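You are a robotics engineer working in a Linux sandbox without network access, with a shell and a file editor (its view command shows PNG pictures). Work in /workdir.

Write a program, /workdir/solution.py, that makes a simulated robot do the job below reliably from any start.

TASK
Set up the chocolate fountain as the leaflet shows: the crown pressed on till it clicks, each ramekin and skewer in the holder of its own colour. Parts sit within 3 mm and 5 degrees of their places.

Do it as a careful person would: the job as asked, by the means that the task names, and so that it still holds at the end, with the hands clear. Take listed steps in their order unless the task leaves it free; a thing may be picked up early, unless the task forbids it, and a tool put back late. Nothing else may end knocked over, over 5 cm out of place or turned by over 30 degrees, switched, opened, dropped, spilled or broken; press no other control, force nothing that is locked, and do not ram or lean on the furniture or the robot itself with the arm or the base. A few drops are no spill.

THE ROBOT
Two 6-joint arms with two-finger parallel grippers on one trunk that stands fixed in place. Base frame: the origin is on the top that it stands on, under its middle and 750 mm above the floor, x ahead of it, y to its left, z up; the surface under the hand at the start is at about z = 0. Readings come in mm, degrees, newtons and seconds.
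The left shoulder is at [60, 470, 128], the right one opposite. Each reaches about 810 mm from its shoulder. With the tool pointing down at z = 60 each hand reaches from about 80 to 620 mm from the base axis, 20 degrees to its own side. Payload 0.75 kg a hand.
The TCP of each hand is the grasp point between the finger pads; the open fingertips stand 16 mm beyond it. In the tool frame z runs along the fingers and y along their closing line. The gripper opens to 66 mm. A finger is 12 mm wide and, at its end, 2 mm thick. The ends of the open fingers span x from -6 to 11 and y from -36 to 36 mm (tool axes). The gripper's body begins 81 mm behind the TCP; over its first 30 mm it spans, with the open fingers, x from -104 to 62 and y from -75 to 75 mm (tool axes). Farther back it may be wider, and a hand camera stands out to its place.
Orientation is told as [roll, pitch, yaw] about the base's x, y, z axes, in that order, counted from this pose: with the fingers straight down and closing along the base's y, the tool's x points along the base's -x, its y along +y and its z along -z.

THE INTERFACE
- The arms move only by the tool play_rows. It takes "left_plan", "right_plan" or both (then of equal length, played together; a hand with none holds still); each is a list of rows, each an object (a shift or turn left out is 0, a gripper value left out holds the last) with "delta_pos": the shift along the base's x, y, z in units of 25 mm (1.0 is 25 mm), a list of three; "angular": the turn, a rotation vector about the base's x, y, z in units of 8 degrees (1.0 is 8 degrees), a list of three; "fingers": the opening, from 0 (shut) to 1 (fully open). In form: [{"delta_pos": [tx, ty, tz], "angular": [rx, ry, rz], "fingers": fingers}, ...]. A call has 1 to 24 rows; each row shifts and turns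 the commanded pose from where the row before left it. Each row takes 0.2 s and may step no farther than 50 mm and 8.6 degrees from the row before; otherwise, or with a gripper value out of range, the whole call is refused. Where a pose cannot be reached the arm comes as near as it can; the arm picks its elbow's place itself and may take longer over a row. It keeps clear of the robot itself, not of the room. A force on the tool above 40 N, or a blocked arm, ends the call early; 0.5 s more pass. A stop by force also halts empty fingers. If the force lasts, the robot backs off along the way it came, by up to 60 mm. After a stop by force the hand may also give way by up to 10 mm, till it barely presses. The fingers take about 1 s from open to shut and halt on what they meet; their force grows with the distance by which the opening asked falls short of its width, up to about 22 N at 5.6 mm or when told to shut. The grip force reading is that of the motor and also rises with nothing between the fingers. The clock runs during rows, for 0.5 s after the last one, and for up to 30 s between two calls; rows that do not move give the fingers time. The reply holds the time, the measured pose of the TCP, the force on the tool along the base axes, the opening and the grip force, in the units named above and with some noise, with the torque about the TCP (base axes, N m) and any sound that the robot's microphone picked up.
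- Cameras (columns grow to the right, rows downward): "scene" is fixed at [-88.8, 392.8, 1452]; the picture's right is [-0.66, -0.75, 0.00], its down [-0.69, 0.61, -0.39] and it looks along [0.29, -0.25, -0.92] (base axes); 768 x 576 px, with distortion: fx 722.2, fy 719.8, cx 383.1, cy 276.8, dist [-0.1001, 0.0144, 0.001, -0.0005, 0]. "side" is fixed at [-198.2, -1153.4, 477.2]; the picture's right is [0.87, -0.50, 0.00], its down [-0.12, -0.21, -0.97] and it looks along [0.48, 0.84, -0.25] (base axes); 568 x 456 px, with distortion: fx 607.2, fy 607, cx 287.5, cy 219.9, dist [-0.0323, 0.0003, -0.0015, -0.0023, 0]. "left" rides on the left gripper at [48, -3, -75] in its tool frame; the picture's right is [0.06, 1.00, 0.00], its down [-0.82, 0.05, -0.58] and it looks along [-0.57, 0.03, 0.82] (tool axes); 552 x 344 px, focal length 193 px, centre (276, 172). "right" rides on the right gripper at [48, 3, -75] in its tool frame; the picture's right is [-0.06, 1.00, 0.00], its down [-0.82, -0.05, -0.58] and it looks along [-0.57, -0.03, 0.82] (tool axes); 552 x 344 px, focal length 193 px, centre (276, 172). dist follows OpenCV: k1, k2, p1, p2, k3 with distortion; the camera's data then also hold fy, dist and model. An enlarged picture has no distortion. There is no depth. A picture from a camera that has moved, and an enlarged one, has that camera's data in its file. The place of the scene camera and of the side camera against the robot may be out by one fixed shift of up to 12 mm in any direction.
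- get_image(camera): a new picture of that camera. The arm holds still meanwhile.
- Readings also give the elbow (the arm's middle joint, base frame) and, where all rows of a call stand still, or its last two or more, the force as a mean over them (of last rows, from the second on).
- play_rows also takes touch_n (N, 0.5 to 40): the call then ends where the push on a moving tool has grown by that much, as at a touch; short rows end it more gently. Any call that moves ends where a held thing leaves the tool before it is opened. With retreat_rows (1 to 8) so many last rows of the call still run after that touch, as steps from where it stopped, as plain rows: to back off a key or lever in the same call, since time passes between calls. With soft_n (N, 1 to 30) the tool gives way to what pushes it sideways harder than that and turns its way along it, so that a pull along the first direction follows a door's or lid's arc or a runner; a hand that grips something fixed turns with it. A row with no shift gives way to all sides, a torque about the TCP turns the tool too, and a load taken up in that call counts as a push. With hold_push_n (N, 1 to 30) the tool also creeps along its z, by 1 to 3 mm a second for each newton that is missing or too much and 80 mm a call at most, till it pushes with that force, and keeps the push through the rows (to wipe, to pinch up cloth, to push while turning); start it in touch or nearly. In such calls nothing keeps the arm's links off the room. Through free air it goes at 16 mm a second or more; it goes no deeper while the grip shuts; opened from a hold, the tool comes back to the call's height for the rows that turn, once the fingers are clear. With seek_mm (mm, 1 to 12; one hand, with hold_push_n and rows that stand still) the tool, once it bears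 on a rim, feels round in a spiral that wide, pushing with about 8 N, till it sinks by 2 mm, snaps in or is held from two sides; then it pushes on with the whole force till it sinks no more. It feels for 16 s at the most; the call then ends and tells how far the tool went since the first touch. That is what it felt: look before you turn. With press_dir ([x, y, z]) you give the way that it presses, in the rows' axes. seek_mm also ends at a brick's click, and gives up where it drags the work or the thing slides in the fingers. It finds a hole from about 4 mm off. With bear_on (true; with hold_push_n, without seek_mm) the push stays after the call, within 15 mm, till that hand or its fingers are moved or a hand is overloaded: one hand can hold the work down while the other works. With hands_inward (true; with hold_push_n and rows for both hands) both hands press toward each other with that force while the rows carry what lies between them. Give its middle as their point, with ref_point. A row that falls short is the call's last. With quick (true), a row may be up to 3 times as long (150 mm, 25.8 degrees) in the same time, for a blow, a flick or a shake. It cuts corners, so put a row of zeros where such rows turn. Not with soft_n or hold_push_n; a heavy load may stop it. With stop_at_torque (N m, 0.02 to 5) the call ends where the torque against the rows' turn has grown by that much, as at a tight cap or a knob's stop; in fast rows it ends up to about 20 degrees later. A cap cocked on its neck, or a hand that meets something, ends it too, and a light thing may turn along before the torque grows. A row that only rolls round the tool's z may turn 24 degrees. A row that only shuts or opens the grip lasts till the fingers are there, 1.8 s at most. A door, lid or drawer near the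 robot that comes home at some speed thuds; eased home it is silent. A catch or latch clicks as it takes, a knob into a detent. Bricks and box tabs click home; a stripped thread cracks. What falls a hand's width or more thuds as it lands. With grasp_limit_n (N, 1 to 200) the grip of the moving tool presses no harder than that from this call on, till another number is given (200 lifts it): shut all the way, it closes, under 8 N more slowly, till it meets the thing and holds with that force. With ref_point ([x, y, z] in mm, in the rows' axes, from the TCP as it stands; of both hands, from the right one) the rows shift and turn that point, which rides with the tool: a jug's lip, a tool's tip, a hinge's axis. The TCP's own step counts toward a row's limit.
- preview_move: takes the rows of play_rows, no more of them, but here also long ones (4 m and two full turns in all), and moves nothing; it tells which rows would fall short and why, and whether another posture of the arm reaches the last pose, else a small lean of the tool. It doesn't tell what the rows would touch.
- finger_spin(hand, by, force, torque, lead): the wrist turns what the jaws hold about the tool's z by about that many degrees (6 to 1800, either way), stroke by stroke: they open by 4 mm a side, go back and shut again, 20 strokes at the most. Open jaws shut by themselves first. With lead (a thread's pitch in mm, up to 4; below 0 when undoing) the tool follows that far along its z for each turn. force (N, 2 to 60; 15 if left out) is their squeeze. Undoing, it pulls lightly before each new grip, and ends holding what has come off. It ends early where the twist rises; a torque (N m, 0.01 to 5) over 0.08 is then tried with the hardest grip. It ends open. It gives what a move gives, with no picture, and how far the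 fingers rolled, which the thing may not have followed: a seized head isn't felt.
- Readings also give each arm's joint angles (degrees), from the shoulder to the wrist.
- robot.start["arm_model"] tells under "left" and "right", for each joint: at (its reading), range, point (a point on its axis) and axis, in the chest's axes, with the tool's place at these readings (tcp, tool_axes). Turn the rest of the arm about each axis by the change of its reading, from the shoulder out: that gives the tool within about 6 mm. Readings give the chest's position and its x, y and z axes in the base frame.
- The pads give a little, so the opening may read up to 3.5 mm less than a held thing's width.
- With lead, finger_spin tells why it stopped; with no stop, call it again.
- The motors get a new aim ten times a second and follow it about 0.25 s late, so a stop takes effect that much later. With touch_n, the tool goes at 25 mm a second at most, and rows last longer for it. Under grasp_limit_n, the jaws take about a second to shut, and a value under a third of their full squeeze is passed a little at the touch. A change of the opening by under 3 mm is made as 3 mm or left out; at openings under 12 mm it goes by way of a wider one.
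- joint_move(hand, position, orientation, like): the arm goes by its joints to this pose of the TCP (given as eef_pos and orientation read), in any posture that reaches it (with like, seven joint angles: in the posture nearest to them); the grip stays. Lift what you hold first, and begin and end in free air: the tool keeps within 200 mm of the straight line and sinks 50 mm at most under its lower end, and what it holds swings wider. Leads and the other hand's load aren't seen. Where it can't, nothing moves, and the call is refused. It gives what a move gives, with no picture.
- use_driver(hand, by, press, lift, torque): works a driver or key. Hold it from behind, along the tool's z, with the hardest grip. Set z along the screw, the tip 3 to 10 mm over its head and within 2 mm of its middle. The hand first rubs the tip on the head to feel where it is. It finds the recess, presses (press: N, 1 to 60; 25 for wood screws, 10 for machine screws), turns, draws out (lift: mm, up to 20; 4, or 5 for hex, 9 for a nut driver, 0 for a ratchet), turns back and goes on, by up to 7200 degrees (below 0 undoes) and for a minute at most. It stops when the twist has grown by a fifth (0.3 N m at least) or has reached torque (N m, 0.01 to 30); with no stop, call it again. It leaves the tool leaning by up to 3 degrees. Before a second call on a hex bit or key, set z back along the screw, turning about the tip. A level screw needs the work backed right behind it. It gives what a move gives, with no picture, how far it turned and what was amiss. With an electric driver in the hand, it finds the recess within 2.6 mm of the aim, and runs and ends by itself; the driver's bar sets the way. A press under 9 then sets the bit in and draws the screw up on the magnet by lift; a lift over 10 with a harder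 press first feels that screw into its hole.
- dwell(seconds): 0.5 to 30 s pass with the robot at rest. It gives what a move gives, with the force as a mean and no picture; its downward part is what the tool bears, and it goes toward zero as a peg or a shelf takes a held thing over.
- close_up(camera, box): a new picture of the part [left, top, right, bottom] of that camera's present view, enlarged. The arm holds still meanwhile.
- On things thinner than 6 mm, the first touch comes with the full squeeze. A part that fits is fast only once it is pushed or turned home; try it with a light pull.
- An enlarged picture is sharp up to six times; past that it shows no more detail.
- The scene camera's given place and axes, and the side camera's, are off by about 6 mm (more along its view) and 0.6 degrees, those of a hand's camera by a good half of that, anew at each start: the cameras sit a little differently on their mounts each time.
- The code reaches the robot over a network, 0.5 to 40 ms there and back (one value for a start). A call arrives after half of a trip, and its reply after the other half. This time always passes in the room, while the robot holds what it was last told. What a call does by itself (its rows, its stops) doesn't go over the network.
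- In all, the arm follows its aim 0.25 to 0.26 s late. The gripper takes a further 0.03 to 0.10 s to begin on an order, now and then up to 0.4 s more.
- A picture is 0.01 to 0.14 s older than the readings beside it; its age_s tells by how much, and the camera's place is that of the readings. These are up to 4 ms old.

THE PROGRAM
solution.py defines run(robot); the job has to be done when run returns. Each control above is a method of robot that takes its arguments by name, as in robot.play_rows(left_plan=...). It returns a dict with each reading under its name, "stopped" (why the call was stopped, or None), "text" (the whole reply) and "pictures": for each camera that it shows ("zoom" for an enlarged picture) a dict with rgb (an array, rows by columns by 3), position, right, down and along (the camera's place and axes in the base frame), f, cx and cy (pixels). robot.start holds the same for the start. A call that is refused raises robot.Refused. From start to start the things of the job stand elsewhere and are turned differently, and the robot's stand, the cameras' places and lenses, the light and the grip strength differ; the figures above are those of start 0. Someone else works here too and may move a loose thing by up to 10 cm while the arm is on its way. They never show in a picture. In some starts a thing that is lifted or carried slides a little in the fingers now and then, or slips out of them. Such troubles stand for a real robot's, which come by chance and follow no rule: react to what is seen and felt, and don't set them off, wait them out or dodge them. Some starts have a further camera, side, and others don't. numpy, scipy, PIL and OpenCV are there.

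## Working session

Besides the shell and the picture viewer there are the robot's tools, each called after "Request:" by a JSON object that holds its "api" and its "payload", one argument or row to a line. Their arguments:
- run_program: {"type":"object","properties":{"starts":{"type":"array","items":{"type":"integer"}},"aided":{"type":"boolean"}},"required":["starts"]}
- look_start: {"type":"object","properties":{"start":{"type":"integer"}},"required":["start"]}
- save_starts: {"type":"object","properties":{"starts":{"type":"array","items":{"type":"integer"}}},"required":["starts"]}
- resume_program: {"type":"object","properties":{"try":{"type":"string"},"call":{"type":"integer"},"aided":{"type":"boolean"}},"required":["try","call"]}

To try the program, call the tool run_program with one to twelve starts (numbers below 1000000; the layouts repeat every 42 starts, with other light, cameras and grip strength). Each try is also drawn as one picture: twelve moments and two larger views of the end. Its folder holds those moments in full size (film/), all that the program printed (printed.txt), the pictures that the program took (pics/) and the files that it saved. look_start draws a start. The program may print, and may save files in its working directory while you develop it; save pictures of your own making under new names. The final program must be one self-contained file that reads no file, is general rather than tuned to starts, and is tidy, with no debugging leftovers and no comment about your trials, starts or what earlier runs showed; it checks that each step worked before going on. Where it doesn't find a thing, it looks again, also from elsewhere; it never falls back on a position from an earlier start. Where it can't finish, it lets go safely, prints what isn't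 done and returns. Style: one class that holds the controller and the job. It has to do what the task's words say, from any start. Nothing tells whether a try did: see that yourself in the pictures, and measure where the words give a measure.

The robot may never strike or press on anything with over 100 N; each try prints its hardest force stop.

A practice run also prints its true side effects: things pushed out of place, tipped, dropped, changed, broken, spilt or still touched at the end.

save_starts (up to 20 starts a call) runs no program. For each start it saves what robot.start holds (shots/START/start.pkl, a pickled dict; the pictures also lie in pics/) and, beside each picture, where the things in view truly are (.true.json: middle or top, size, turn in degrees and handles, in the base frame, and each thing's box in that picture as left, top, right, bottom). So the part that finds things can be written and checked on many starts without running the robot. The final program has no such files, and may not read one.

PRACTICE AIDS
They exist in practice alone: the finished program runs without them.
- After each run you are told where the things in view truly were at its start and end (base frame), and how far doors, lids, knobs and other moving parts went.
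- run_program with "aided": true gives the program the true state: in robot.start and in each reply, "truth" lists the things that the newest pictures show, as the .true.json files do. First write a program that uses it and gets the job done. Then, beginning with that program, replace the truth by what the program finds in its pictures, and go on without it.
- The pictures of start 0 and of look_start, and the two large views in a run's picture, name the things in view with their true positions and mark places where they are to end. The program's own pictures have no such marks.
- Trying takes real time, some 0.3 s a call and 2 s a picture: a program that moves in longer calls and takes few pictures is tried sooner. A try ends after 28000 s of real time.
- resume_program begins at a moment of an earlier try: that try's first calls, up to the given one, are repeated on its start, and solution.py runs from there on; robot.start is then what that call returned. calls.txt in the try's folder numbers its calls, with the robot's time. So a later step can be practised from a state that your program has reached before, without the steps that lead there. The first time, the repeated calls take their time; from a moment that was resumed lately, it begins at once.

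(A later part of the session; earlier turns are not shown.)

```bash
cd /workdir/dev; sed -n 620,1000p src/d_job.py
```

```text
    def novelties(self, part):
        """Spots that have changed since the part was last seen at rest; the one that it left comes last."""
        view, reach, spots = self.last_glance, SHAPES[part.kind][0].radius, []
        scale = view.focal / view.frame[2, 3]
        strength = cv2.GaussianBlur(changes(part.backdrop.view, view), (0, 0), 0.3 * reach * scale)
        summits = np.argwhere((strength == cv2.dilate(strength, np.ones((9, 9)))) & (strength > 0.03))
        for k in peaks(summits, strength[tuple(summits.T)], 20, 0.5 * reach * scale):
            ray = view.frame[:3, :3] @ np.r_[summits[k, ::-1] - view.centre, view.focal]
            points = view.frame[:3, 3] + ray / ray[2] * (np.arange(260, -2, -2)[:, None] - view.frame[2, 3])
            spots.append(points[(self.height_over(points, part) < 1).argmax()])
        spots = [spot for spot in spots if self.on_table(spot[None])[0]][:6]
        return sorted(spots, key=lambda spot: norm((spot - middle(part.kind, part.backdrop.place))[:2]) < 0.7 * reach)

    def accept(self, parts, fits, least):
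        """Notes the best of these rival fits if it is good enough; else gives them all back."""
        for fit in sorted(fits, key=lambda fit: -fit.evidence):
            part = missing(parts).get(fit.kind)
            if part and fit.evidence >= least and self.is_genuine(part, fit):
                self.note(part, fit)
                return []
        return fits

    def search_spots(self, parts, camera, spots, doubtful=()):
        """Seeks parts in any tilt at the spots, and takes the best doubtful fits last.  True if all show."""
        doubtful = list(doubtful)
        for spot in spots:
            if missing(parts):
                view = self.take_view(camera, spot, 110)
                doubtful += self.accept(parts, [fit for part in missing(parts).values()
                                                for fit in self.fit_lying(part, view, spot)], CERTAIN)
        for _ in parts:
            self.accept(parts, doubtful, LIKELY + 0.03)
        return not missing(parts)

    def search(self, parts, tiles):
        """Seeks parts on the tiles: upright anywhere, then in any tilt at the oddities.  True if all show."""
        doubtful = []
        for name in [part.kind for part in parts if part.kind != "skewer"]:
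            doubtful += self.accept(parts, self.fit_upright(missing(parts)[name], tiles), CERTAIN)
        return self.search_spots(parts, tiles[0][1].camera, self.oddities(tiles), doubtful)

    def look_closer(self, camera, part, frame, shift, tilt):
        view = self.take_view(camera, apply(frame, surface_points(part.kind)), 10 + 2 * np.max(shift))
        return self.fit_part(view, part, frame, shift, tilt)

    def match_ends(self, part, fit):
        """The best fit of a lying auger, whose flights match as well when it is reversed or a turn or two off."""
        frame, centre = self.rested(part, fit.frame, fit.view), SHAPES["auger"][0].middle
        view = self.take_view(fit.view.camera, apply(frame, surface_points("auger")), 40)
        guesses = [frame @ twist(np.r_[0, 0, shift, flip, 0, 0], centre)
                   for flip in (0, np.pi) for shift in range(-26, 27, 13)]
        return max((self.fit_part(view, part, guess, 3, 4) for guess in guesses), key=lambda fit: fit.score)

    def note(self, part, fit):
        """Records where a part was found.  It keeps the colour that it had, unless it is another of its kind."""
        if part.kind == "auger" and fit.frame[2, 2] < 0.9:
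            fit = self.match_ends(part, fit)
        if part.kind in HOLDERS:
            colour = colour_of(fit)
            lost = [other for other in self.parts if other.kind == part.kind and other.frame is None]
            if all(other.colour is not None for other in lost):
                twin = min(lost, key=lambda other: colour_gap(other.colour, colour))
                colour, twin.colour = twin.colour, part.colour
            part.colour = colour
        part.frame, part.trust = self.rested(part, fit.frame, fit.view), fit.evidence

    def match_colours(self):
        """Gives each loose ramekin and skewer the free holder that is most like it in colour."""
        for name, colours in self.holder_colours.items():
            parts = [part for part in self.parts if part.kind == name and part.colour is not None]
            free = [k for k in range(len(colours)) if all(part.holder != k for part in parts if part.placed)]
            loose = [part for part in parts if not part.placed]
            if loose:
                gaps = np.array([colour_gap(colours[free], part.colour) for part in loose])
                for i, k in zip(*linear_sum_assignment(gaps ** 2)):
                    loose[i].holder = free[k]

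    def rate_rack(self, view, rack):
        """Merit and pose of the six places along a rack's line whose outlines and colours best suit the skewers."""
        def fit_rack(frame):
            fit = locate(view, [(SHAPES["full rack"], frame)], frame[:3, 3], doubt_of(frame, (3, 3, 1), 0.3, 2))
            return fit.move @ frame

        rack, sample, merits = fit_rack(rack), Record(kind="skewer"), []
        fits = [self.fit_part(view, sample, rack @ pose(position=(0, SOCKET_PITCH * (k - 5.5), 0)), 1.5, 2)
                for k in range(12)]
        scores = np.array([fit.score if len(fit.edges.points) >= 25 else FOUND for fit in fits])
        colours = np.array([colour_of(fit) for fit in fits])
        for six in (slice(k, k + 6) for k in range(7)):
            merits.append(scores[six].mean() * likeness(colours[six], self.holder_colours["skewer"]))
        return max(merits), fit_rack(rack @ pose(position=(0, SOCKET_PITCH * (np.argmax(merits) - 3), 0)))

    def find_rack(self, tiles):
        """Finds the row of skewers, and with it the board, which has to carry the base, and the leaflet."""
        yaws, hits, camera = turn(2, np.arange(-6, 7, 3) * DEG), [], tiles[0][1].camera
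        for place, view in tiles:
            for score, frame in scan(view, SHAPES["full rack"], pose(yaws, place + BOARD_TOP * UP), CELL, 3):
                base = (self.base.frame - frame)[:2, 3]
                if (base > BOARD[0] + 60).all() and (base < BOARD[1] - 60).all():
                    hits.append((score, frame))
        places, scores = np.array([frame[:3, 3] * (1, 0.2, 1) for _, frame in hits]), np.array([s for s, _ in hits])
        ends = np.array([(0, y * SOCKET_PITCH, z) for y in (-6, 6) for z in (0, 130)])
        rated = [self.rate_rack(self.take_view(camera, apply(hits[k][1], ends), 15), hits[k][1])
                 for k in peaks(places, scores, 6, 15)]
        merit, rack = max(rated, key=lambda pair: pair[0], default=(0, None))
        if merit < FOUND:
            return False
        self.rack = pose(turn(2, math.atan2(rack[1, 0], rack[0, 0])), rack[:3, 3] * (1, 1, 0))
        self.fixtures.append(Record(kind="rack", frame=rack))
        self.sockets = [rack @ pose(position=socket) for socket in SOCKETS]
        view = self.take_view(camera, apply(rack, ends * (1, 0.45, 1)), 15)
        for socket in self.sockets:
            part = self.add_part("skewer")
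            fit = self.fit_part(view, part, socket, 1, 2)
            if fit.score >= FOUND and len(fit.edges.points) >= 40:
                self.note(part, fit)
        return True

    def add_part(self, name):
        self.parts.append(Record(kind=name, frame=None, last_seen=None, refuted=[], colour=None, holder=None,
                                 spot=None, placed=False, tries=0, backdrop=None, trust=0))
        return self.parts[-1]

    def survey(self):
        """Finds the parts; any that doesn't show yet is sought again when its turn comes."""
        looks = self.looks(WORKSPACE, 45)
        tiles = next(looks)
        if not any(self.find_rack(some) for some in itertools.chain([tiles], looks)):
            raise RuntimeError("the skewers' rack doesn't show")
        self.park_both()
        for name in ("basin",) + ON_THE_TOWER[:3] + ("tower", "auger") + ("ramekin",) * 3 + ("crown",):
            self.add_part(name)
        self.search([part for part in self.parts if part.frame is None], tiles)
        self.fixtures += [Record(kind="stand", frame=pose(position=part.frame[:3, 3]))
                          for part in self.parts if part.kind == "auger" and part.frame is not None]
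        self.match_colours()
        # Far holders are filled first, so that nothing stands between the hand's camera and the next one.
        self.parts.sort(key=lambda part: (ORDER.index(part.kind), 0 if part.holder is None else -self.seat(part)[0, 3]))

    def glance(self):
        """Looks over the whole table, checks loose parts where it has changed, and keeps the view for later."""
        self.park_both()
        view = self.take_view("scene", WORKSPACE, CELL)
        self.last_glance = Record(**{name: getattr(view, name)
                                     for name in ("frame", "focal", "centre", "size", "rgb", "mask")})
        self.review([part for part in self.parts if part.backdrop and part.frame is not None and not part.placed
                     and self.newness(part, part.frame) > 0.3])
        for part in self.parts:
            if part.frame is not None and part.last_seen is None:
                part.backdrop = Record(view=self.last_glance, place=part.frame)

    def find_again(self, part):
        """Seeks a part that is not where it was: there first, then where the table has changed, then all over."""
        if part.backdrop and self.newness(part, part.backdrop.place) < 0.3:
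            part.backdrop = None
        guesses = [(part.last_seen, 5, 8)] if part.last_seen is not None else []
        if part.kind not in HOLDERS or part.holder is not None:
            guesses.append((self.seat(part), (3, 3, 5), 6))
        if part.kind == "skewer":
            guesses += [(socket, 1.5, 2) for socket in self.sockets if self.is_free(part, socket)]
        self.accept([part], [self.look_closer("scene", part, *guess) for guess in guesses], 0.62)
        if not (part.frame is not None or part.backdrop and self.search_spots([part], "scene", self.novelties(part))
                or any(self.search([part], tiles) for tiles in self.looks(WORKSPACE, 45))):
            part.refuted.clear()
            raise RuntimeError("the " + part.kind + " can't be found")
        self.match_colours()

    @staticmethod
    def lose(part):
        if part.frame is not None:
            part.last_seen, part.frame, part.placed = part.frame, None, False

    def review(self, parts):
        """Checks with the scene camera that parts in plain sight are where they should be."""
        def is_missing(fit):
            return len(fit.edges.points) >= 30 and fit.score < FOUND

        parts = [part for part in parts if part.frame is not None and not among(part, self.held())]
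        if parts:
            view = self.take_view("scene", np.concatenate([outline(part) for part in parts]), 15)
            for part in parts:
                shift = 1.2 if part.placed and part.kind != "skewer" else 2.5
                if (is_missing(self.fit_part(view, part, part.frame, shift, shift))
                        and is_missing(self.look_closer("scene", part, part.frame, shift, shift))):
                    self.lose(part)

    def review_base(self):
        """Follows the base, and what stands on it, if the scene camera shows that it has moved."""
        placed, frame = [part for part in self.parts if part.placed], self.base.frame
        view = self.take_view("scene", frame[:3, 3], 170)
        fit = locate(view, bodies([self.base]), frame[:3, 3], doubt_of(frame, (3, 3, 0.1), 0.02, 1.5),
                     self.others([self.base]))
        move = fit.move
        if fit.score < FOUND - 0.1 and len(fit.edges.points) > 100:
            found = self.find_base()
            move = pose(turn(2, math.atan2(found[1, 0], found[0, 0])), (*found[:2, 3], BOARD_TOP)) @ inverse(frame)
        if norm(apply(move @ frame, circle(120, 0, 4)) - apply(frame, circle(120, 0, 4))).max() > 1.5:
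            for thing in [self.base] + placed:
                thing.frame = move @ thing.frame

    # ------------------------------------------------------------ choosing grips

    def held(self):
        return [arm.part for arm in self.arms.values() if arm.part]

    def seat(self, part):
        """Where the part is to go: its place on the base, or a spot where it is set aside."""
        if part.spot is not None:
            return part.spot
        holder = HOLDERS[part.kind][0][part.holder] if part.kind in HOLDERS else 0
        return self.base.frame @ pose(position=KINDS[part.kind].seat * UP + holder)

    def lift_for(self, part, grip):
        """How far the part has to be raised to come free, also from the fountain itself."""
        off = apply(inverse(self.seat(part)), part.frame[:3, 3])
        return max(grip.lift, (KINDS[part.kind].rise - off[2]) * (norm(off[:2]) < 15))

    def hold_for(self, part, grip, lean):
        """The part's pose in the tool's frame when the tool leans by so many degrees from its axis."""
        rotation, point = turn(1, -lean * DEG) @ DOWNWARD, apply(part.frame, (grip.low + 6) * UP)
        depth = min(grip.depth, max(3.0, point[2] - self.floor(point) - 1.5))
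        corner = 6.25 * abs(math.sin(lean * DEG))
        height = depth * math.cos(lean * DEG) + (grip.low + corner if abs(lean) <= 90 else grip.high - corner)
        return inverse(pose(rotation, height * UP - rotation @ (3.2, 0, FINGER[0, 0] - depth)))

    @staticmethod
    def wide_enough(part):
        if part.kind == "skewer" and part.frame[2, 2] < 0.5:
            return 19
        return min(FULL_OPENING, max(KINDS[part.kind].width + 12, 26))

    @staticmethod
    def way_out(tool, frame, name):
        """The shift that takes the open fingers off a part."""
        back = -tool[..., :3, 2] + 0.4 * UP
        tips = apply(inverse(frame), apply(tool, (3, 0, FINGER[0, 0])))
        above = np.maximum(0, SHAPES[name][0].profile[:, 1].max() - tips[..., 2])
        return back / norm(back)[..., None] * (28 + np.minimum(above, 25))[..., None]

    def stances(self, arm, part, grip, hold, frame, rise, spins):
        """Cost and tool pose for each way round a part at frame: to come or go open, and to lift or lower it."""
        tools = frame @ pose(turn(2, spins)) @ inverse(hold)
        out, joints = self.way_out(tools, frame, part.kind), solve(arm.shoulder, tools)
        moves = [solve(arm.shoulder, shifted(tools, shift), joints)
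                 for shift in (out / 2, out, rise * UP / 2, rise * UP)]
        cost = strain(joints)
        for moved in moves:
            cost = np.maximum(cost, strain(moved))
            cost[abs(moved - joints).max(1) > 50 * DEG] = np.inf
        for failed in self.failed_stances:
            unlike = ((tools - failed)[:, :3] ** 2 / (0.4, 0.4, 0.4, 40 ** 2)).sum((1, 2))
            cost += 4 * np.exp(-unlike)
        able = np.flatnonzero(cost < np.inf)
        if len(able):
            was, part.frame = part.frame, frame
            away = [] if self.other(arm).part and frame is was else [self.other(arm)]
            gaps = [self.clearance(arm, posture[able], self.wide_enough(part), ignore=away, close=[part]) + more
                    for posture, more in ((joints, 0), (moves[0], 0), (moves[1], -3))]
            gaps += [self.clearance(arm, posture[able], grip.width, ignore=away + [part]) for posture in moves[2:]]
            gaps, part.frame = np.array(gaps), was
            cost[able] += np.where(gaps.min(0) < self.least_gap, np.inf, (np.maximum(0, 14 - gaps) ** 2).sum(0) / 50)
        return cost, tools

    def best_stance(self, arm, part, grip, hold, frame, rise, near=None):
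        """Cost and tool pose of the cheapest stance; with near, among those close to that tool pose."""
        spins, extra = np.arange(0, 360, 10) * DEG, 0
        if frame[2, 2] < 0.9:
            spins = np.r_[spins, math.atan2(frame[2, 1], frame[2, 0]) + np.array([0, np.pi])]
        if near is not None:
            between = inverse(frame) @ near @ hold
            turns = np.array([0, -5, 5, -10, 10, -15, 15])
            spins = math.atan2(between[1, 0] - between[0, 1], between[0, 0] + between[1, 1]) + turns * DEG
            extra = abs(turns) / 5
        cost, tools = self.stances(arm, part, grip, hold, frame, rise, spins)
        return cost.min(), tools[(cost + extra).argmin()]

    def plan(self, part, goal, rise, arms=None, grip=None):
        """The best arm and lean to take the part where it lies and bring it to the goal; cost inf if none."""
        grip, best = grip or KINDS[part.kind], Record(cost=np.inf)
        lift = 0 if among(part, self.held()) else self.lift_for(part, grip)
        for lean in sorted(grip.leans, key=lambda lean: abs(lean - grip.lean)):
            hold = self.hold_for(part, grip, lean)
            for arm in arms or self.arms.values():
                cost = ((lean - grip.lean) / min(30, np.ptp(grip.leans) / 3)) ** 2
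                if cost < best.cost:
                    more, tool = self.best_stance(arm, part, grip, hold, part.frame, lift)
                    cost += more
                if cost < best.cost:
                    cost += self.best_stance(arm, part, grip, hold, goal, rise)[0]
                if cost < best.cost:
                    best = Record(cost=cost, arm=arm, grip=grip, hold=hold, tool=tool, lift=lift, lean=lean)
        return best

    def spare_poses(self, part):
        """Poses in which the part can be set down with room round it: upright ones, then lying ones."""
        grid = np.array([(x, y, 0.0) for x in range(130, int(self.rack[0, 3]) - 70, 15) for y in range(-400, 401, 15)])
        reach = SHAPES[part.kind][0].radius + 8
        level = self.floor(grid, reach) == self.floor(grid, -reach)
        grid[:, 2] = self.floor(grid)
        room = np.minimum.reduce([norm(grid[:, :2] - shoulder[:2]) - 170 for shoulder in SHOULDERS.values()]
                                 + [norm(grid[:, :2]) - 90])
        for thing in self.fixtures + self.parts:
            if thing is not part and thing.frame is not None:
                for item in SHAPES[thing.kind]:
                    centre = apply(thing.frame, item.at + item.middle)
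                    room = np.minimum(room, norm((grid - centre)[:, :2]) - item.radius)
        grid, room = grid[level & (room > reach)], room[level & (room > reach)]
        merit = np.minimum(room - reach, 35) - 0.1 * norm(grid - self.base.frame[:3, 3] * (0.8, 0.3, 1))
        spots = grid[peaks(grid, merit, 6, 70)]
        poses = [pose(position=spot) for spot in spots if part.kind != "skewer"]
        tilts = (83, 68) if part.kind == "skewer" else [tilt for tilt in KINDS[part.kind].rests if tilt > 80]
        for tilt, spot in itertools.product(tilts, spots[:2]):
            frames = self.resting_poses(part.kind, tilt, spot)
            poses += list(frames[::len(frames) // 6])
        return poses

    def plan_relay(self, part, limit):
        """A plan that sets the part down where a second grip can bring it home, both cheaper than limit."""
        was, best = part.frame, Record(cost=np.inf)
        for spot in self.spare_poses(part):
            part.frame = spot
            onward = self.plan(part, self.seat(part), KINDS[part.kind].rise).cost
            part.frame = was
            if onward < min(limit, best.cost):
                plan = self.plan(part, spot, KINDS[part.kind].lift)
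                plan.cost, plan.spot = max(plan.cost, onward), spot
                best = plan if plan.cost < min(limit, best.cost) else best
            if best.cost < 4:
                break
        return best

    def plan_passing(self, part):
        """A plan that brings a skewer to its holder by way of the other hand."""
        was, best = part.frame, Record(cost=np.inf)
        for placer in self.arms.values():
            part.frame = self.meeting()
            onward = self.plan(part, self.seat(part), KINDS[part.kind].rise, [placer]).cost
            part.frame = was
            for arm, grip, bother in ((self.other(placer), BY_THE_NECK, 3), (placer, BY_THE_END, 8)):
                if onward + bother < best.cost:
                    plan = self.plan(part, self.meeting(), 0, [arm], grip)
                    plan.cost = max(plan.cost, onward) + bother
                    best = plan if plan.cost < best.cost else best
        return best

    # ------------------------------------------------------------ taking

    def aim_at(self, arm, part, plan, tool):
        """Looks at the part from just off the tool's pose; gives the pose that grips it and how far aside to come."""
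        planned, grasped, aside = middle(part.kind, part.frame), apply(part.frame, 105 * UP), np.zeros(3)
        self.approach(arm, tool, self.way_out(tool, part.frame, part.kind))
        if not self.look_at(arm.side, part, 3, 3, least=LIKELY):
            part.refuted.append(planned)
            self.lose(part)
            raise RuntimeError("the " + part.kind + " is not where it was")
        if self.held():
            error = apply(part.frame, 105 * UP) - grasped
            arm.shoulder, part.frame = arm.shoulder - error, shifted(part.frame, -error)
        else:
            near = [other for other in self.parts if other is not part and not other.placed
                    and other.frame is not None and norm(middle(other.kind, other.frame) - planned) < 230]
            self.review(near)
            if any(other.frame is None for other in near):
                raise RuntimeError("something has been moved")
            if part.kind == "skewer" and part.frame[2, 2] > 0.99:
                # The fingers are to stand it upright in its socket, where it would wedge if it leant.
                across = np.cross(UP, np.cross(tool[:3, 1], UP))
                lean = across * (across @ part.frame[:3, 2])
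                part.frame, aside = with_axis(part.frame, part.frame[:3, 2] - lean), 85 * lean
        self.least_gap = min(self.least_gap, 0)
        cost, tool = self.best_stance(arm, part, plan.grip, plan.hold, part.frame, plan.lift, near=tool)
        if cost == np.inf:
            raise RuntimeError("no room for the fingers at the " + part.kind)
        return tool, aside

    def close_in(self, arm, part, plan):
        """Goes to the part and grips it."""
        tool = self.stance = plan.tool
        arm.opening = self.wide_enough(part)
        for _ in range(3):
            tool, aside = self.aim_at(arm, part, plan, tool)
```

```bash
cd /workdir/dev; sed -n 1000,1367p src/d_job.py
```

```text
            tool, aside = self.aim_at(arm, part, plan, tool)
            out = self.way_out(tool, part.frame, part.kind)
            if norm(shifted(tool, out)[:3, 3] - self.tool(arm)[:3, 3]) < 12:
                break
        self.glide(arm, shifted(tool, 0.6 * out + aside))
        self.glide(arm, shifted(tool, 0.1 * out + aside), step=8)
        self.settle(arm, tool, PADS, 1.2, 0.8, 1.3)
        if norm(apply(self.tool(arm), PADS) - apply(tool, PADS)) > 5:
            raise RuntimeError("the fingers don't get round the " + part.kind)
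        width = self.set_fingers(arm, 0)
        if not plan.grip.width - 6 < width < plan.grip.width + 4:
            raise RuntimeError("the grip on the " + part.kind + " failed")
        arm.part, arm.grip, arm.hold, arm.opening = part, plan.grip, inverse(self.tool(arm)) @ part.frame, width
        arm.sighted, self.least_gap = False, GAPS[0]

    def lift(self, arm, height):
        """Raises the part; lets it go again if it drags its rack up with it or slides in the fingers."""
        part, start, hold = arm.part, self.tool(arm), arm.hold
        if part.kind == "skewer":
            self.glide(arm, shifted(start, 18 * UP), step=6)
            if self.tool(arm)[2, 3] < start[2, 3] + 14 - part.tries / 2:
                self.glide(arm, shifted(start, -2 * UP), step=6)
                self.release(arm)
                raise RuntimeError("the skewer sticks")
        self.glide(arm, shifted(start, height * UP), step=8)
        self.look_in_hand(arm)
        slide = (middle(part.kind, start @ hold) - middle(part.kind, start @ arm.hold))[2]
        if slide > 3 and part.kind not in ("auger", "tower", "skewer") and part.tries < 6:
            self.glide(arm, shifted(start, (slide + 4) * UP), step=6)
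            self.glide(arm, shifted(start, (slide - 1) * UP), step=3, learn=0)
            self.release(arm)
            raise RuntimeError("the " + part.kind + " slid in the fingers")

    def fetch(self, part):
        """Picks the part up in the way that gets it to its place, directly or by a detour; gives the arm."""
        for self.least_gap in GAPS:
            plan = self.plan(part, self.seat(part), KINDS[part.kind].rise)
            if plan.cost > (4 if part.kind == "skewer" else 10):
                detour = self.plan_passing(part) if part.kind == "skewer" else self.plan_relay(part, plan.cost - 3)
                plan = detour if detour.cost < plan.cost else plan
            if plan.cost < np.inf:
                break
        else:
            self.lose(part)
            raise RuntimeError("no grip suits the " + part.kind)
        self.close_in(plan.arm, part, plan)
        part.last_seen, part.refuted, part.trust = None, [], 1
        part.backdrop = Record(view=self.last_glance, place=part.frame)
        self.lift(plan.arm, plan.lift)
        part.spot = getattr(plan, "spot", None)
        return plan.arm

    def meeting(self):
        """Where a skewer is passed from hand to hand: between the mast and the fountain."""
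        return pose(position=(max(self.base.frame[0, 3] - 150, 160), 0, 150))

    def hand_over(self, giver):
        """Passes a skewer to the other hand, which takes whichever end of the handle is free."""
        part, taker = giver.part, self.other(giver)
        cost, tool = self.best_stance(giver, part, giver.grip, giver.hold, self.meeting(), 0)
        if cost == np.inf:
            raise RuntimeError("the skewer can't be held out")
        self.approach(giver, tool, 0)
        self.look_in_hand(giver)
        for self.least_gap in (GAPS[0], 1, -1):
            if giver.grip is BY_THE_NECK:
                plan = self.plan(part, self.seat(part), KINDS[part.kind].rise, [taker])
            else:
                plan = self.plan(part, part.frame, 0, [taker], BY_THE_NECK)
            if plan.cost < np.inf:
                break
        else:
            raise RuntimeError("the other hand can't take the skewer")
        self.close_in(taker, part, plan)
        giver.part, giver.opening = None, 30
        self.set_fingers(giver, giver.opening)
        away = self.tool(giver)
        self.glide(giver, shifted(away, -60 * away[:3, 2]), step=15)
        self.park(giver)
        self.look_in_hand(taker)
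        return taker

    # ------------------------------------------------------------ placing

    def align(self, arm, part, view, point):
        """Corrects the arm's model so that near a point it agrees with what the part goes on."""
        if part.kind in ON_THE_TOWER:
            group = [other for other in self.parts if other.placed and other.kind in ("tower",) + ON_THE_TOWER]
        else:
            group = [self.base] + [other for other in self.parts if other.placed and other.kind in ORDER[:2]]
        fit = locate(view, bodies(group), point, doubt_of(self.base.frame, 1.8, 0.4, 0.5), self.others(group))
        if fit.score < FOUND or len(fit.edges.points) < 20:
            return False
        arm.shoulder, view.frame = arm.shoulder - fit.motion[:3], shifted(view.frame, -fit.motion[:3])
        part.frame = shifted(part.frame, -fit.motion[:3])
        return True

    def seat_view(self, arm, part):
        """A view of the part and the surroundings of its seat."""
        around = circle(30, -25, 8) if part.kind in ON_THE_TOWER else circle(90, 0, 8)
        return self.take_view(arm.side, np.r_[outline(part), apply(self.seat(part), around)], 15)

    def look_at_seat(self, arm, height):
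        """Measures the part in the hand and what it goes on in one view.  False if the latter doesn't show."""
        part = arm.part
        part.frame = self.tool(arm) @ arm.hold
        view = self.seat_view(arm, part)
        self.look_in_hand(arm, view)
        return self.align(arm, part, view, apply(self.seat(part), height * UP))

    def over_seat(self, arm, height):
        """The tool's pose that holds its part so high over the seat, turned as it is now."""
        seat = self.seat(arm.part)
        frame = with_axis(self.tool(arm) @ arm.hold, seat[:3, 2])
        return pose(frame[:3, :3], seat[:3, 3] + height * UP) @ inverse(arm.hold)

    def height(self, arm):
        """How high the held part is over its seat."""
        return apply(self.tool(arm), arm.hold[:3, 3])[2] - self.seat(arm.part)[2, 3]

    def press(self, arm, height, aside=0, stir=0.0):
        """Lowers the part toward a height, stirring it round at the end; tells the height it got to."""
        goal = shifted(self.over_seat(arm, height), aside)
        path = self.line(arm, goal, 4)
        if stir:
            turns = [polar(stir * min(1, k / 3, (18 - k) / 3), 45 * k) for k in range(1, 19)]
            path += list(solve(arm.shoulder, shifted(goal, np.array(turns)), path[-1]))
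        self.follow(arm, path, learn=0)
        self.check_grip(arm)
        return self.height(arm)

    def descend(self, arm, height):
        """Lowers the part in stages, so that it can't be forced if it jams."""
        while self.height(arm) > height + 6:
            aim = max(height, self.height(arm) - 24)
            if self.press(arm, aim) > aim + 6 and self.press(arm, aim, stir=2) > aim + 6:
                raise RuntimeError("the " + arm.part.kind + " jams")

    def pass_gate(self, arm, height, level, aside):
        """Lines the part up over a narrow place and lowers it in; backs off and tries again if it sticks."""
        nudges = (NUDGES - (KINDS[arm.part.kind].near, 0, 0)) @ turn(2, self.joints(arm)[0]).T
        for attempt, nudge in enumerate(nudges):
            self.descend(arm, height + 6)
            if self.height(arm) < height + 1.5:
                self.glide(arm, self.over_seat(arm, height + 6), step=6)
            if aside < 2:
                self.look_at_seat(arm, height + level)
            self.settle(arm, shifted(self.over_seat(arm, height + 4), nudge), apply(arm.hold, level * UP),
                        aside, 2.5, 5)
            if (aside >= 2 or self.press(arm, height - 8, nudge) < height - 3.5
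                    or self.press(arm, height - 9, nudge, 2.5 + attempt / 3) < height - (2 if attempt > 1 else 3.5)):
                return
        raise RuntimeError("the " + arm.part.kind + " doesn't go in")

    def press_home(self, arm):
        """Presses the part down till it bears on its seat, and the crown till it clicks."""
        part = arm.part
        if part.kind == "crown" and part.spot is None:
            for push in (4, 10, 16, 22, 28, 34):
                self.press(arm, -push)
                if self.clicked:
                    return
        elif self.press(arm, -3) > min(KINDS[part.kind].gates[-1][0] / 3, 3.5) and part.spot is None:
            self.press(arm, -6, stir=2)

    def place(self, arm):
        """Brings the held part over its seat, lowers it home and lets it go."""
        part = arm.part
        details, home = KINDS[part.kind], part.spot is None
        rise, gates = (details.rise, details.gates) if home else (details.lift, ())
        cost, tool = self.best_stance(arm, part, arm.grip, arm.hold, self.seat(part), rise)
        if cost == np.inf:
            raise RuntimeError("the " + part.kind + " can't be placed as it is held")
        self.stance, arm.sighted = tool, False
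        self.approach(arm, tool, rise * UP)
        if part.kind == "skewer" and home:
            self.sight_tip(arm)
        if not home:
            self.look_in_hand(arm)
        elif not self.look_at_seat(arm, gates[0][0]):
            self.review_base()
        if norm(self.over_seat(arm, rise)[:2, 3] - self.tool(arm)[:2, 3]) > 35:
            raise RuntimeError("the " + part.kind + " is not over its place")
        self.glide(arm, self.over_seat(arm, gates[0][0] + 14 if gates else rise - 8))
        for gate in gates:
            self.pass_gate(arm, *gate)
        self.descend(arm, 4)
        if part.kind == "skewer" and home and part.tries < 7:
            self.check_entered(arm)
        self.press_home(arm)
        self.release(arm)
        view = self.seat_view(arm, part)
        if home:
            self.align(arm, part, view, part.frame[:3, 3])
        if part.kind == "skewer" and home:
            part.frame = self.seat(part)
            found = self.fit_part(view, part, part.frame, 1.5, 1.5).score > FOUND + 0.1
        else:
            found = self.look_at(arm.side, part, 1.5, 2, view)
        part.spot = None
        if not found:
            self.lose(part)

    def release(self, arm):
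        """Eases the push, opens the fingers and draws the hand away."""
        self.follow(arm, [self.joints(arm)], learn=0)
        part, tool = arm.part, self.tool(arm)
        part.frame = tool @ arm.hold
        arm.part, arm.opening = None, self.wide_enough(part)
        self.set_fingers(arm, arm.opening)
        self.glide(arm, shifted(tool, self.way_out(tool, part.frame, part.kind)), step=8)

    def check_seated(self, part):
        """Counts the part as placed if it was last seen in its seat."""
        if part.frame is not None:
            seat = self.seat(part)
            off = inverse(seat) @ part.frame
            slack = 1.8 if part.kind in ("auger", "skewer") else 1
            seated = max(norm(off[:2, 3]) / 3.5, abs(off[2, 3]) / 3, angle_between(off[:3, 2], UP) / DEG / 4.5) < slack
            part.placed = seated and (part.kind != "crown" or self.clicked or part.tries > 3)
            if part.placed:
                part.frame = pose(with_axis(part.frame, UP)[:3, :3], seat[:3, 3])
        return part.placed

    # ------------------------------------------------------------ recovering

    def back_off(self, arm):
        """Takes the hand clear of the work, with its part if that is still between the fingers."""
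        part = arm.part
        # Only the tower can slide on to a narrower step of its own and still be held.
        if part and self.set_fingers(arm, 0) < (27 if part.kind == "tower" else arm.opening - 4):
            part.frame, part.spot, arm.part = self.tool(arm) @ arm.hold, None, None
            self.lose(part)
        if arm.part:
            part.frame, arm.opening = self.tool(arm) @ arm.hold, self.reading[arm.side + "_opening"]
            if self.clearance(arm, self.joints(arm), arm.opening, (part, arm.hold)) < 20:
                self.glide(arm, shifted(self.tool(arm), self.lift_for(part, arm.grip) * UP), step=8, learn=0)
        elif not arm.parked:
            self.set_fingers(arm, arm.opening)
            tool = self.tool(arm)
            if self.clearance(arm, self.joints(arm), arm.opening) < 15:
                self.glide(arm, shifted(tool, 15 * UP - 35 * tool[:3, 2]), step=8, learn=0)

    def set_aside(self, arm):
        """Puts the held part down in a free spot or, failing that, on whatever lies below."""
        part = arm.part
        for spot in self.spare_poses(part):
            if self.best_stance(arm, part, arm.grip, arm.hold, spot, KINDS[part.kind].lift)[0] < np.inf:
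                part.spot = spot
                self.attempt(self.place, arm)
                break
        if arm.part:
            for _ in range(30):
                goal = shifted(self.tool(arm), -15 * UP)
                if not self.follow(arm, self.line(arm, goal, 5), learn=0) or self.tool(arm)[2, 3] > goal[2, 3] + 7:
                    break
            self.release(arm)
            self.lose(part)
        part.spot = None

    def recover(self, part):
        """Gets back to a known state after a step went wrong."""
        if self.stance is not None:
            self.failed_stances.append(self.stance)
        self.least_gap = GAPS[0]
        for arm in sorted(self.arms.values(), key=lambda arm: arm.part is not None):
            self.attempt(self.back_off, arm)
            if arm.part is None and self.other(arm).part:
                self.attempt(self.park, arm)
        for arm in self.arms.values():
            if arm.part is None:
                self.park(arm)
            elif part.tries % 2 == 0 and arm.grip is KINDS["skewer"]:
                arm.grip = BY_THE_END
            elif self.stance is None and part.tries > 1 or part.tries % (6 if part.kind == "skewer" else 2) == 0:
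                self.set_aside(arm)
                self.park(arm)
        if not self.held():
            self.review_all()
            if part.tries % 3 == 0 and part.trust < CERTAIN + 0.05:
                # A thing that can't be got at may have been mistaken for the part.
                self.lose(part)
                part.refuted += [middle(part.kind, part.last_seen)] if part.last_seen is not None else []

    def review_all(self):
        self.review_base()
        loose = [part for part in self.parts if part.frame is not None and not part.placed]
        for side in (-1, 1):
            self.review([part for part in loose if part.frame is not None
                         and side * (part.frame[1, 3] - self.base.frame[1, 3]) > 0])
        self.review([part for part in self.parts if part.placed])

    def attempt(self, step, *arguments):
        """Runs a step and tells whether it got through."""
        try:
            step(*arguments)
        except self.troubles as trouble:
            self.last_trouble = str(trouble)
            return False
        return True

    # ------------------------------------------------------------ the whole job

    def get_ready(self):
        self.park_both()
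        self.fixtures, self.parts, self.sightings = [], [], []
        self.base = self.rack = None
        self.base = Record(kind="base", frame=self.find_base())
        self.fixtures.append(self.base)
        self.calibrate()
        self.register_scene()
        self.survey()

    def install(self, part):
        """Brings a part to its place, or a stage nearer to it."""
        arm, self.stance = next((arm for arm in self.arms.values() if arm.part is part), None), None
        if arm is None:
            self.glance()
            for lost in self.parts:
                if lost is not part and lost.frame is None and lost.tries < 2:
                    lost.tries += not self.attempt(self.find_again, lost)
            if part.frame is None:
                self.find_again(part)
            self.park_both()
            if self.check_seated(part):
                return
            arm = self.fetch(part)
        else:
            self.look_in_hand(arm)
        while arm.grip is not KINDS[part.kind]:
            arm = self.hand_over(arm)
        self.place(arm)
        self.check_seated(part)

    def finish(self):
        for arm in self.arms.values():
            if arm.part:
                self.attempt(self.set_aside, arm)
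            self.park(arm)
        self.review_all()

    def run(self):
        if not any(self.attempt(self.get_ready) for _ in range(3)):
            print("Not done: nothing was set up, because", self.last_trouble)
            return
        for _ in range(3):
            while todo := [part for part in self.parts if not part.placed]:
                part = min((part for part in todo if part.kind == todo[0].kind),
                           key=lambda part: (not among(part, self.held()), part.tries // 2))
                part.tries += 1
                if part.tries > 10:
                    break
                if not self.attempt(self.install, part):
                    self.attempt(self.recover, part)
            self.attempt(self.finish)
            if todo or all(part.placed for part in self.parts):
                break
        left = [part.kind for part in self.parts if not part.placed]
        if left:
            print("Not in place:", ", ".join(left), "-", self.last_trouble)
        elif not self.clicked:
            print("All parts are in place, but the crown was not heard to click.")
        else:
            print("The fountain is set up.")


def run(robot):
    FountainJob(robot).run()
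```

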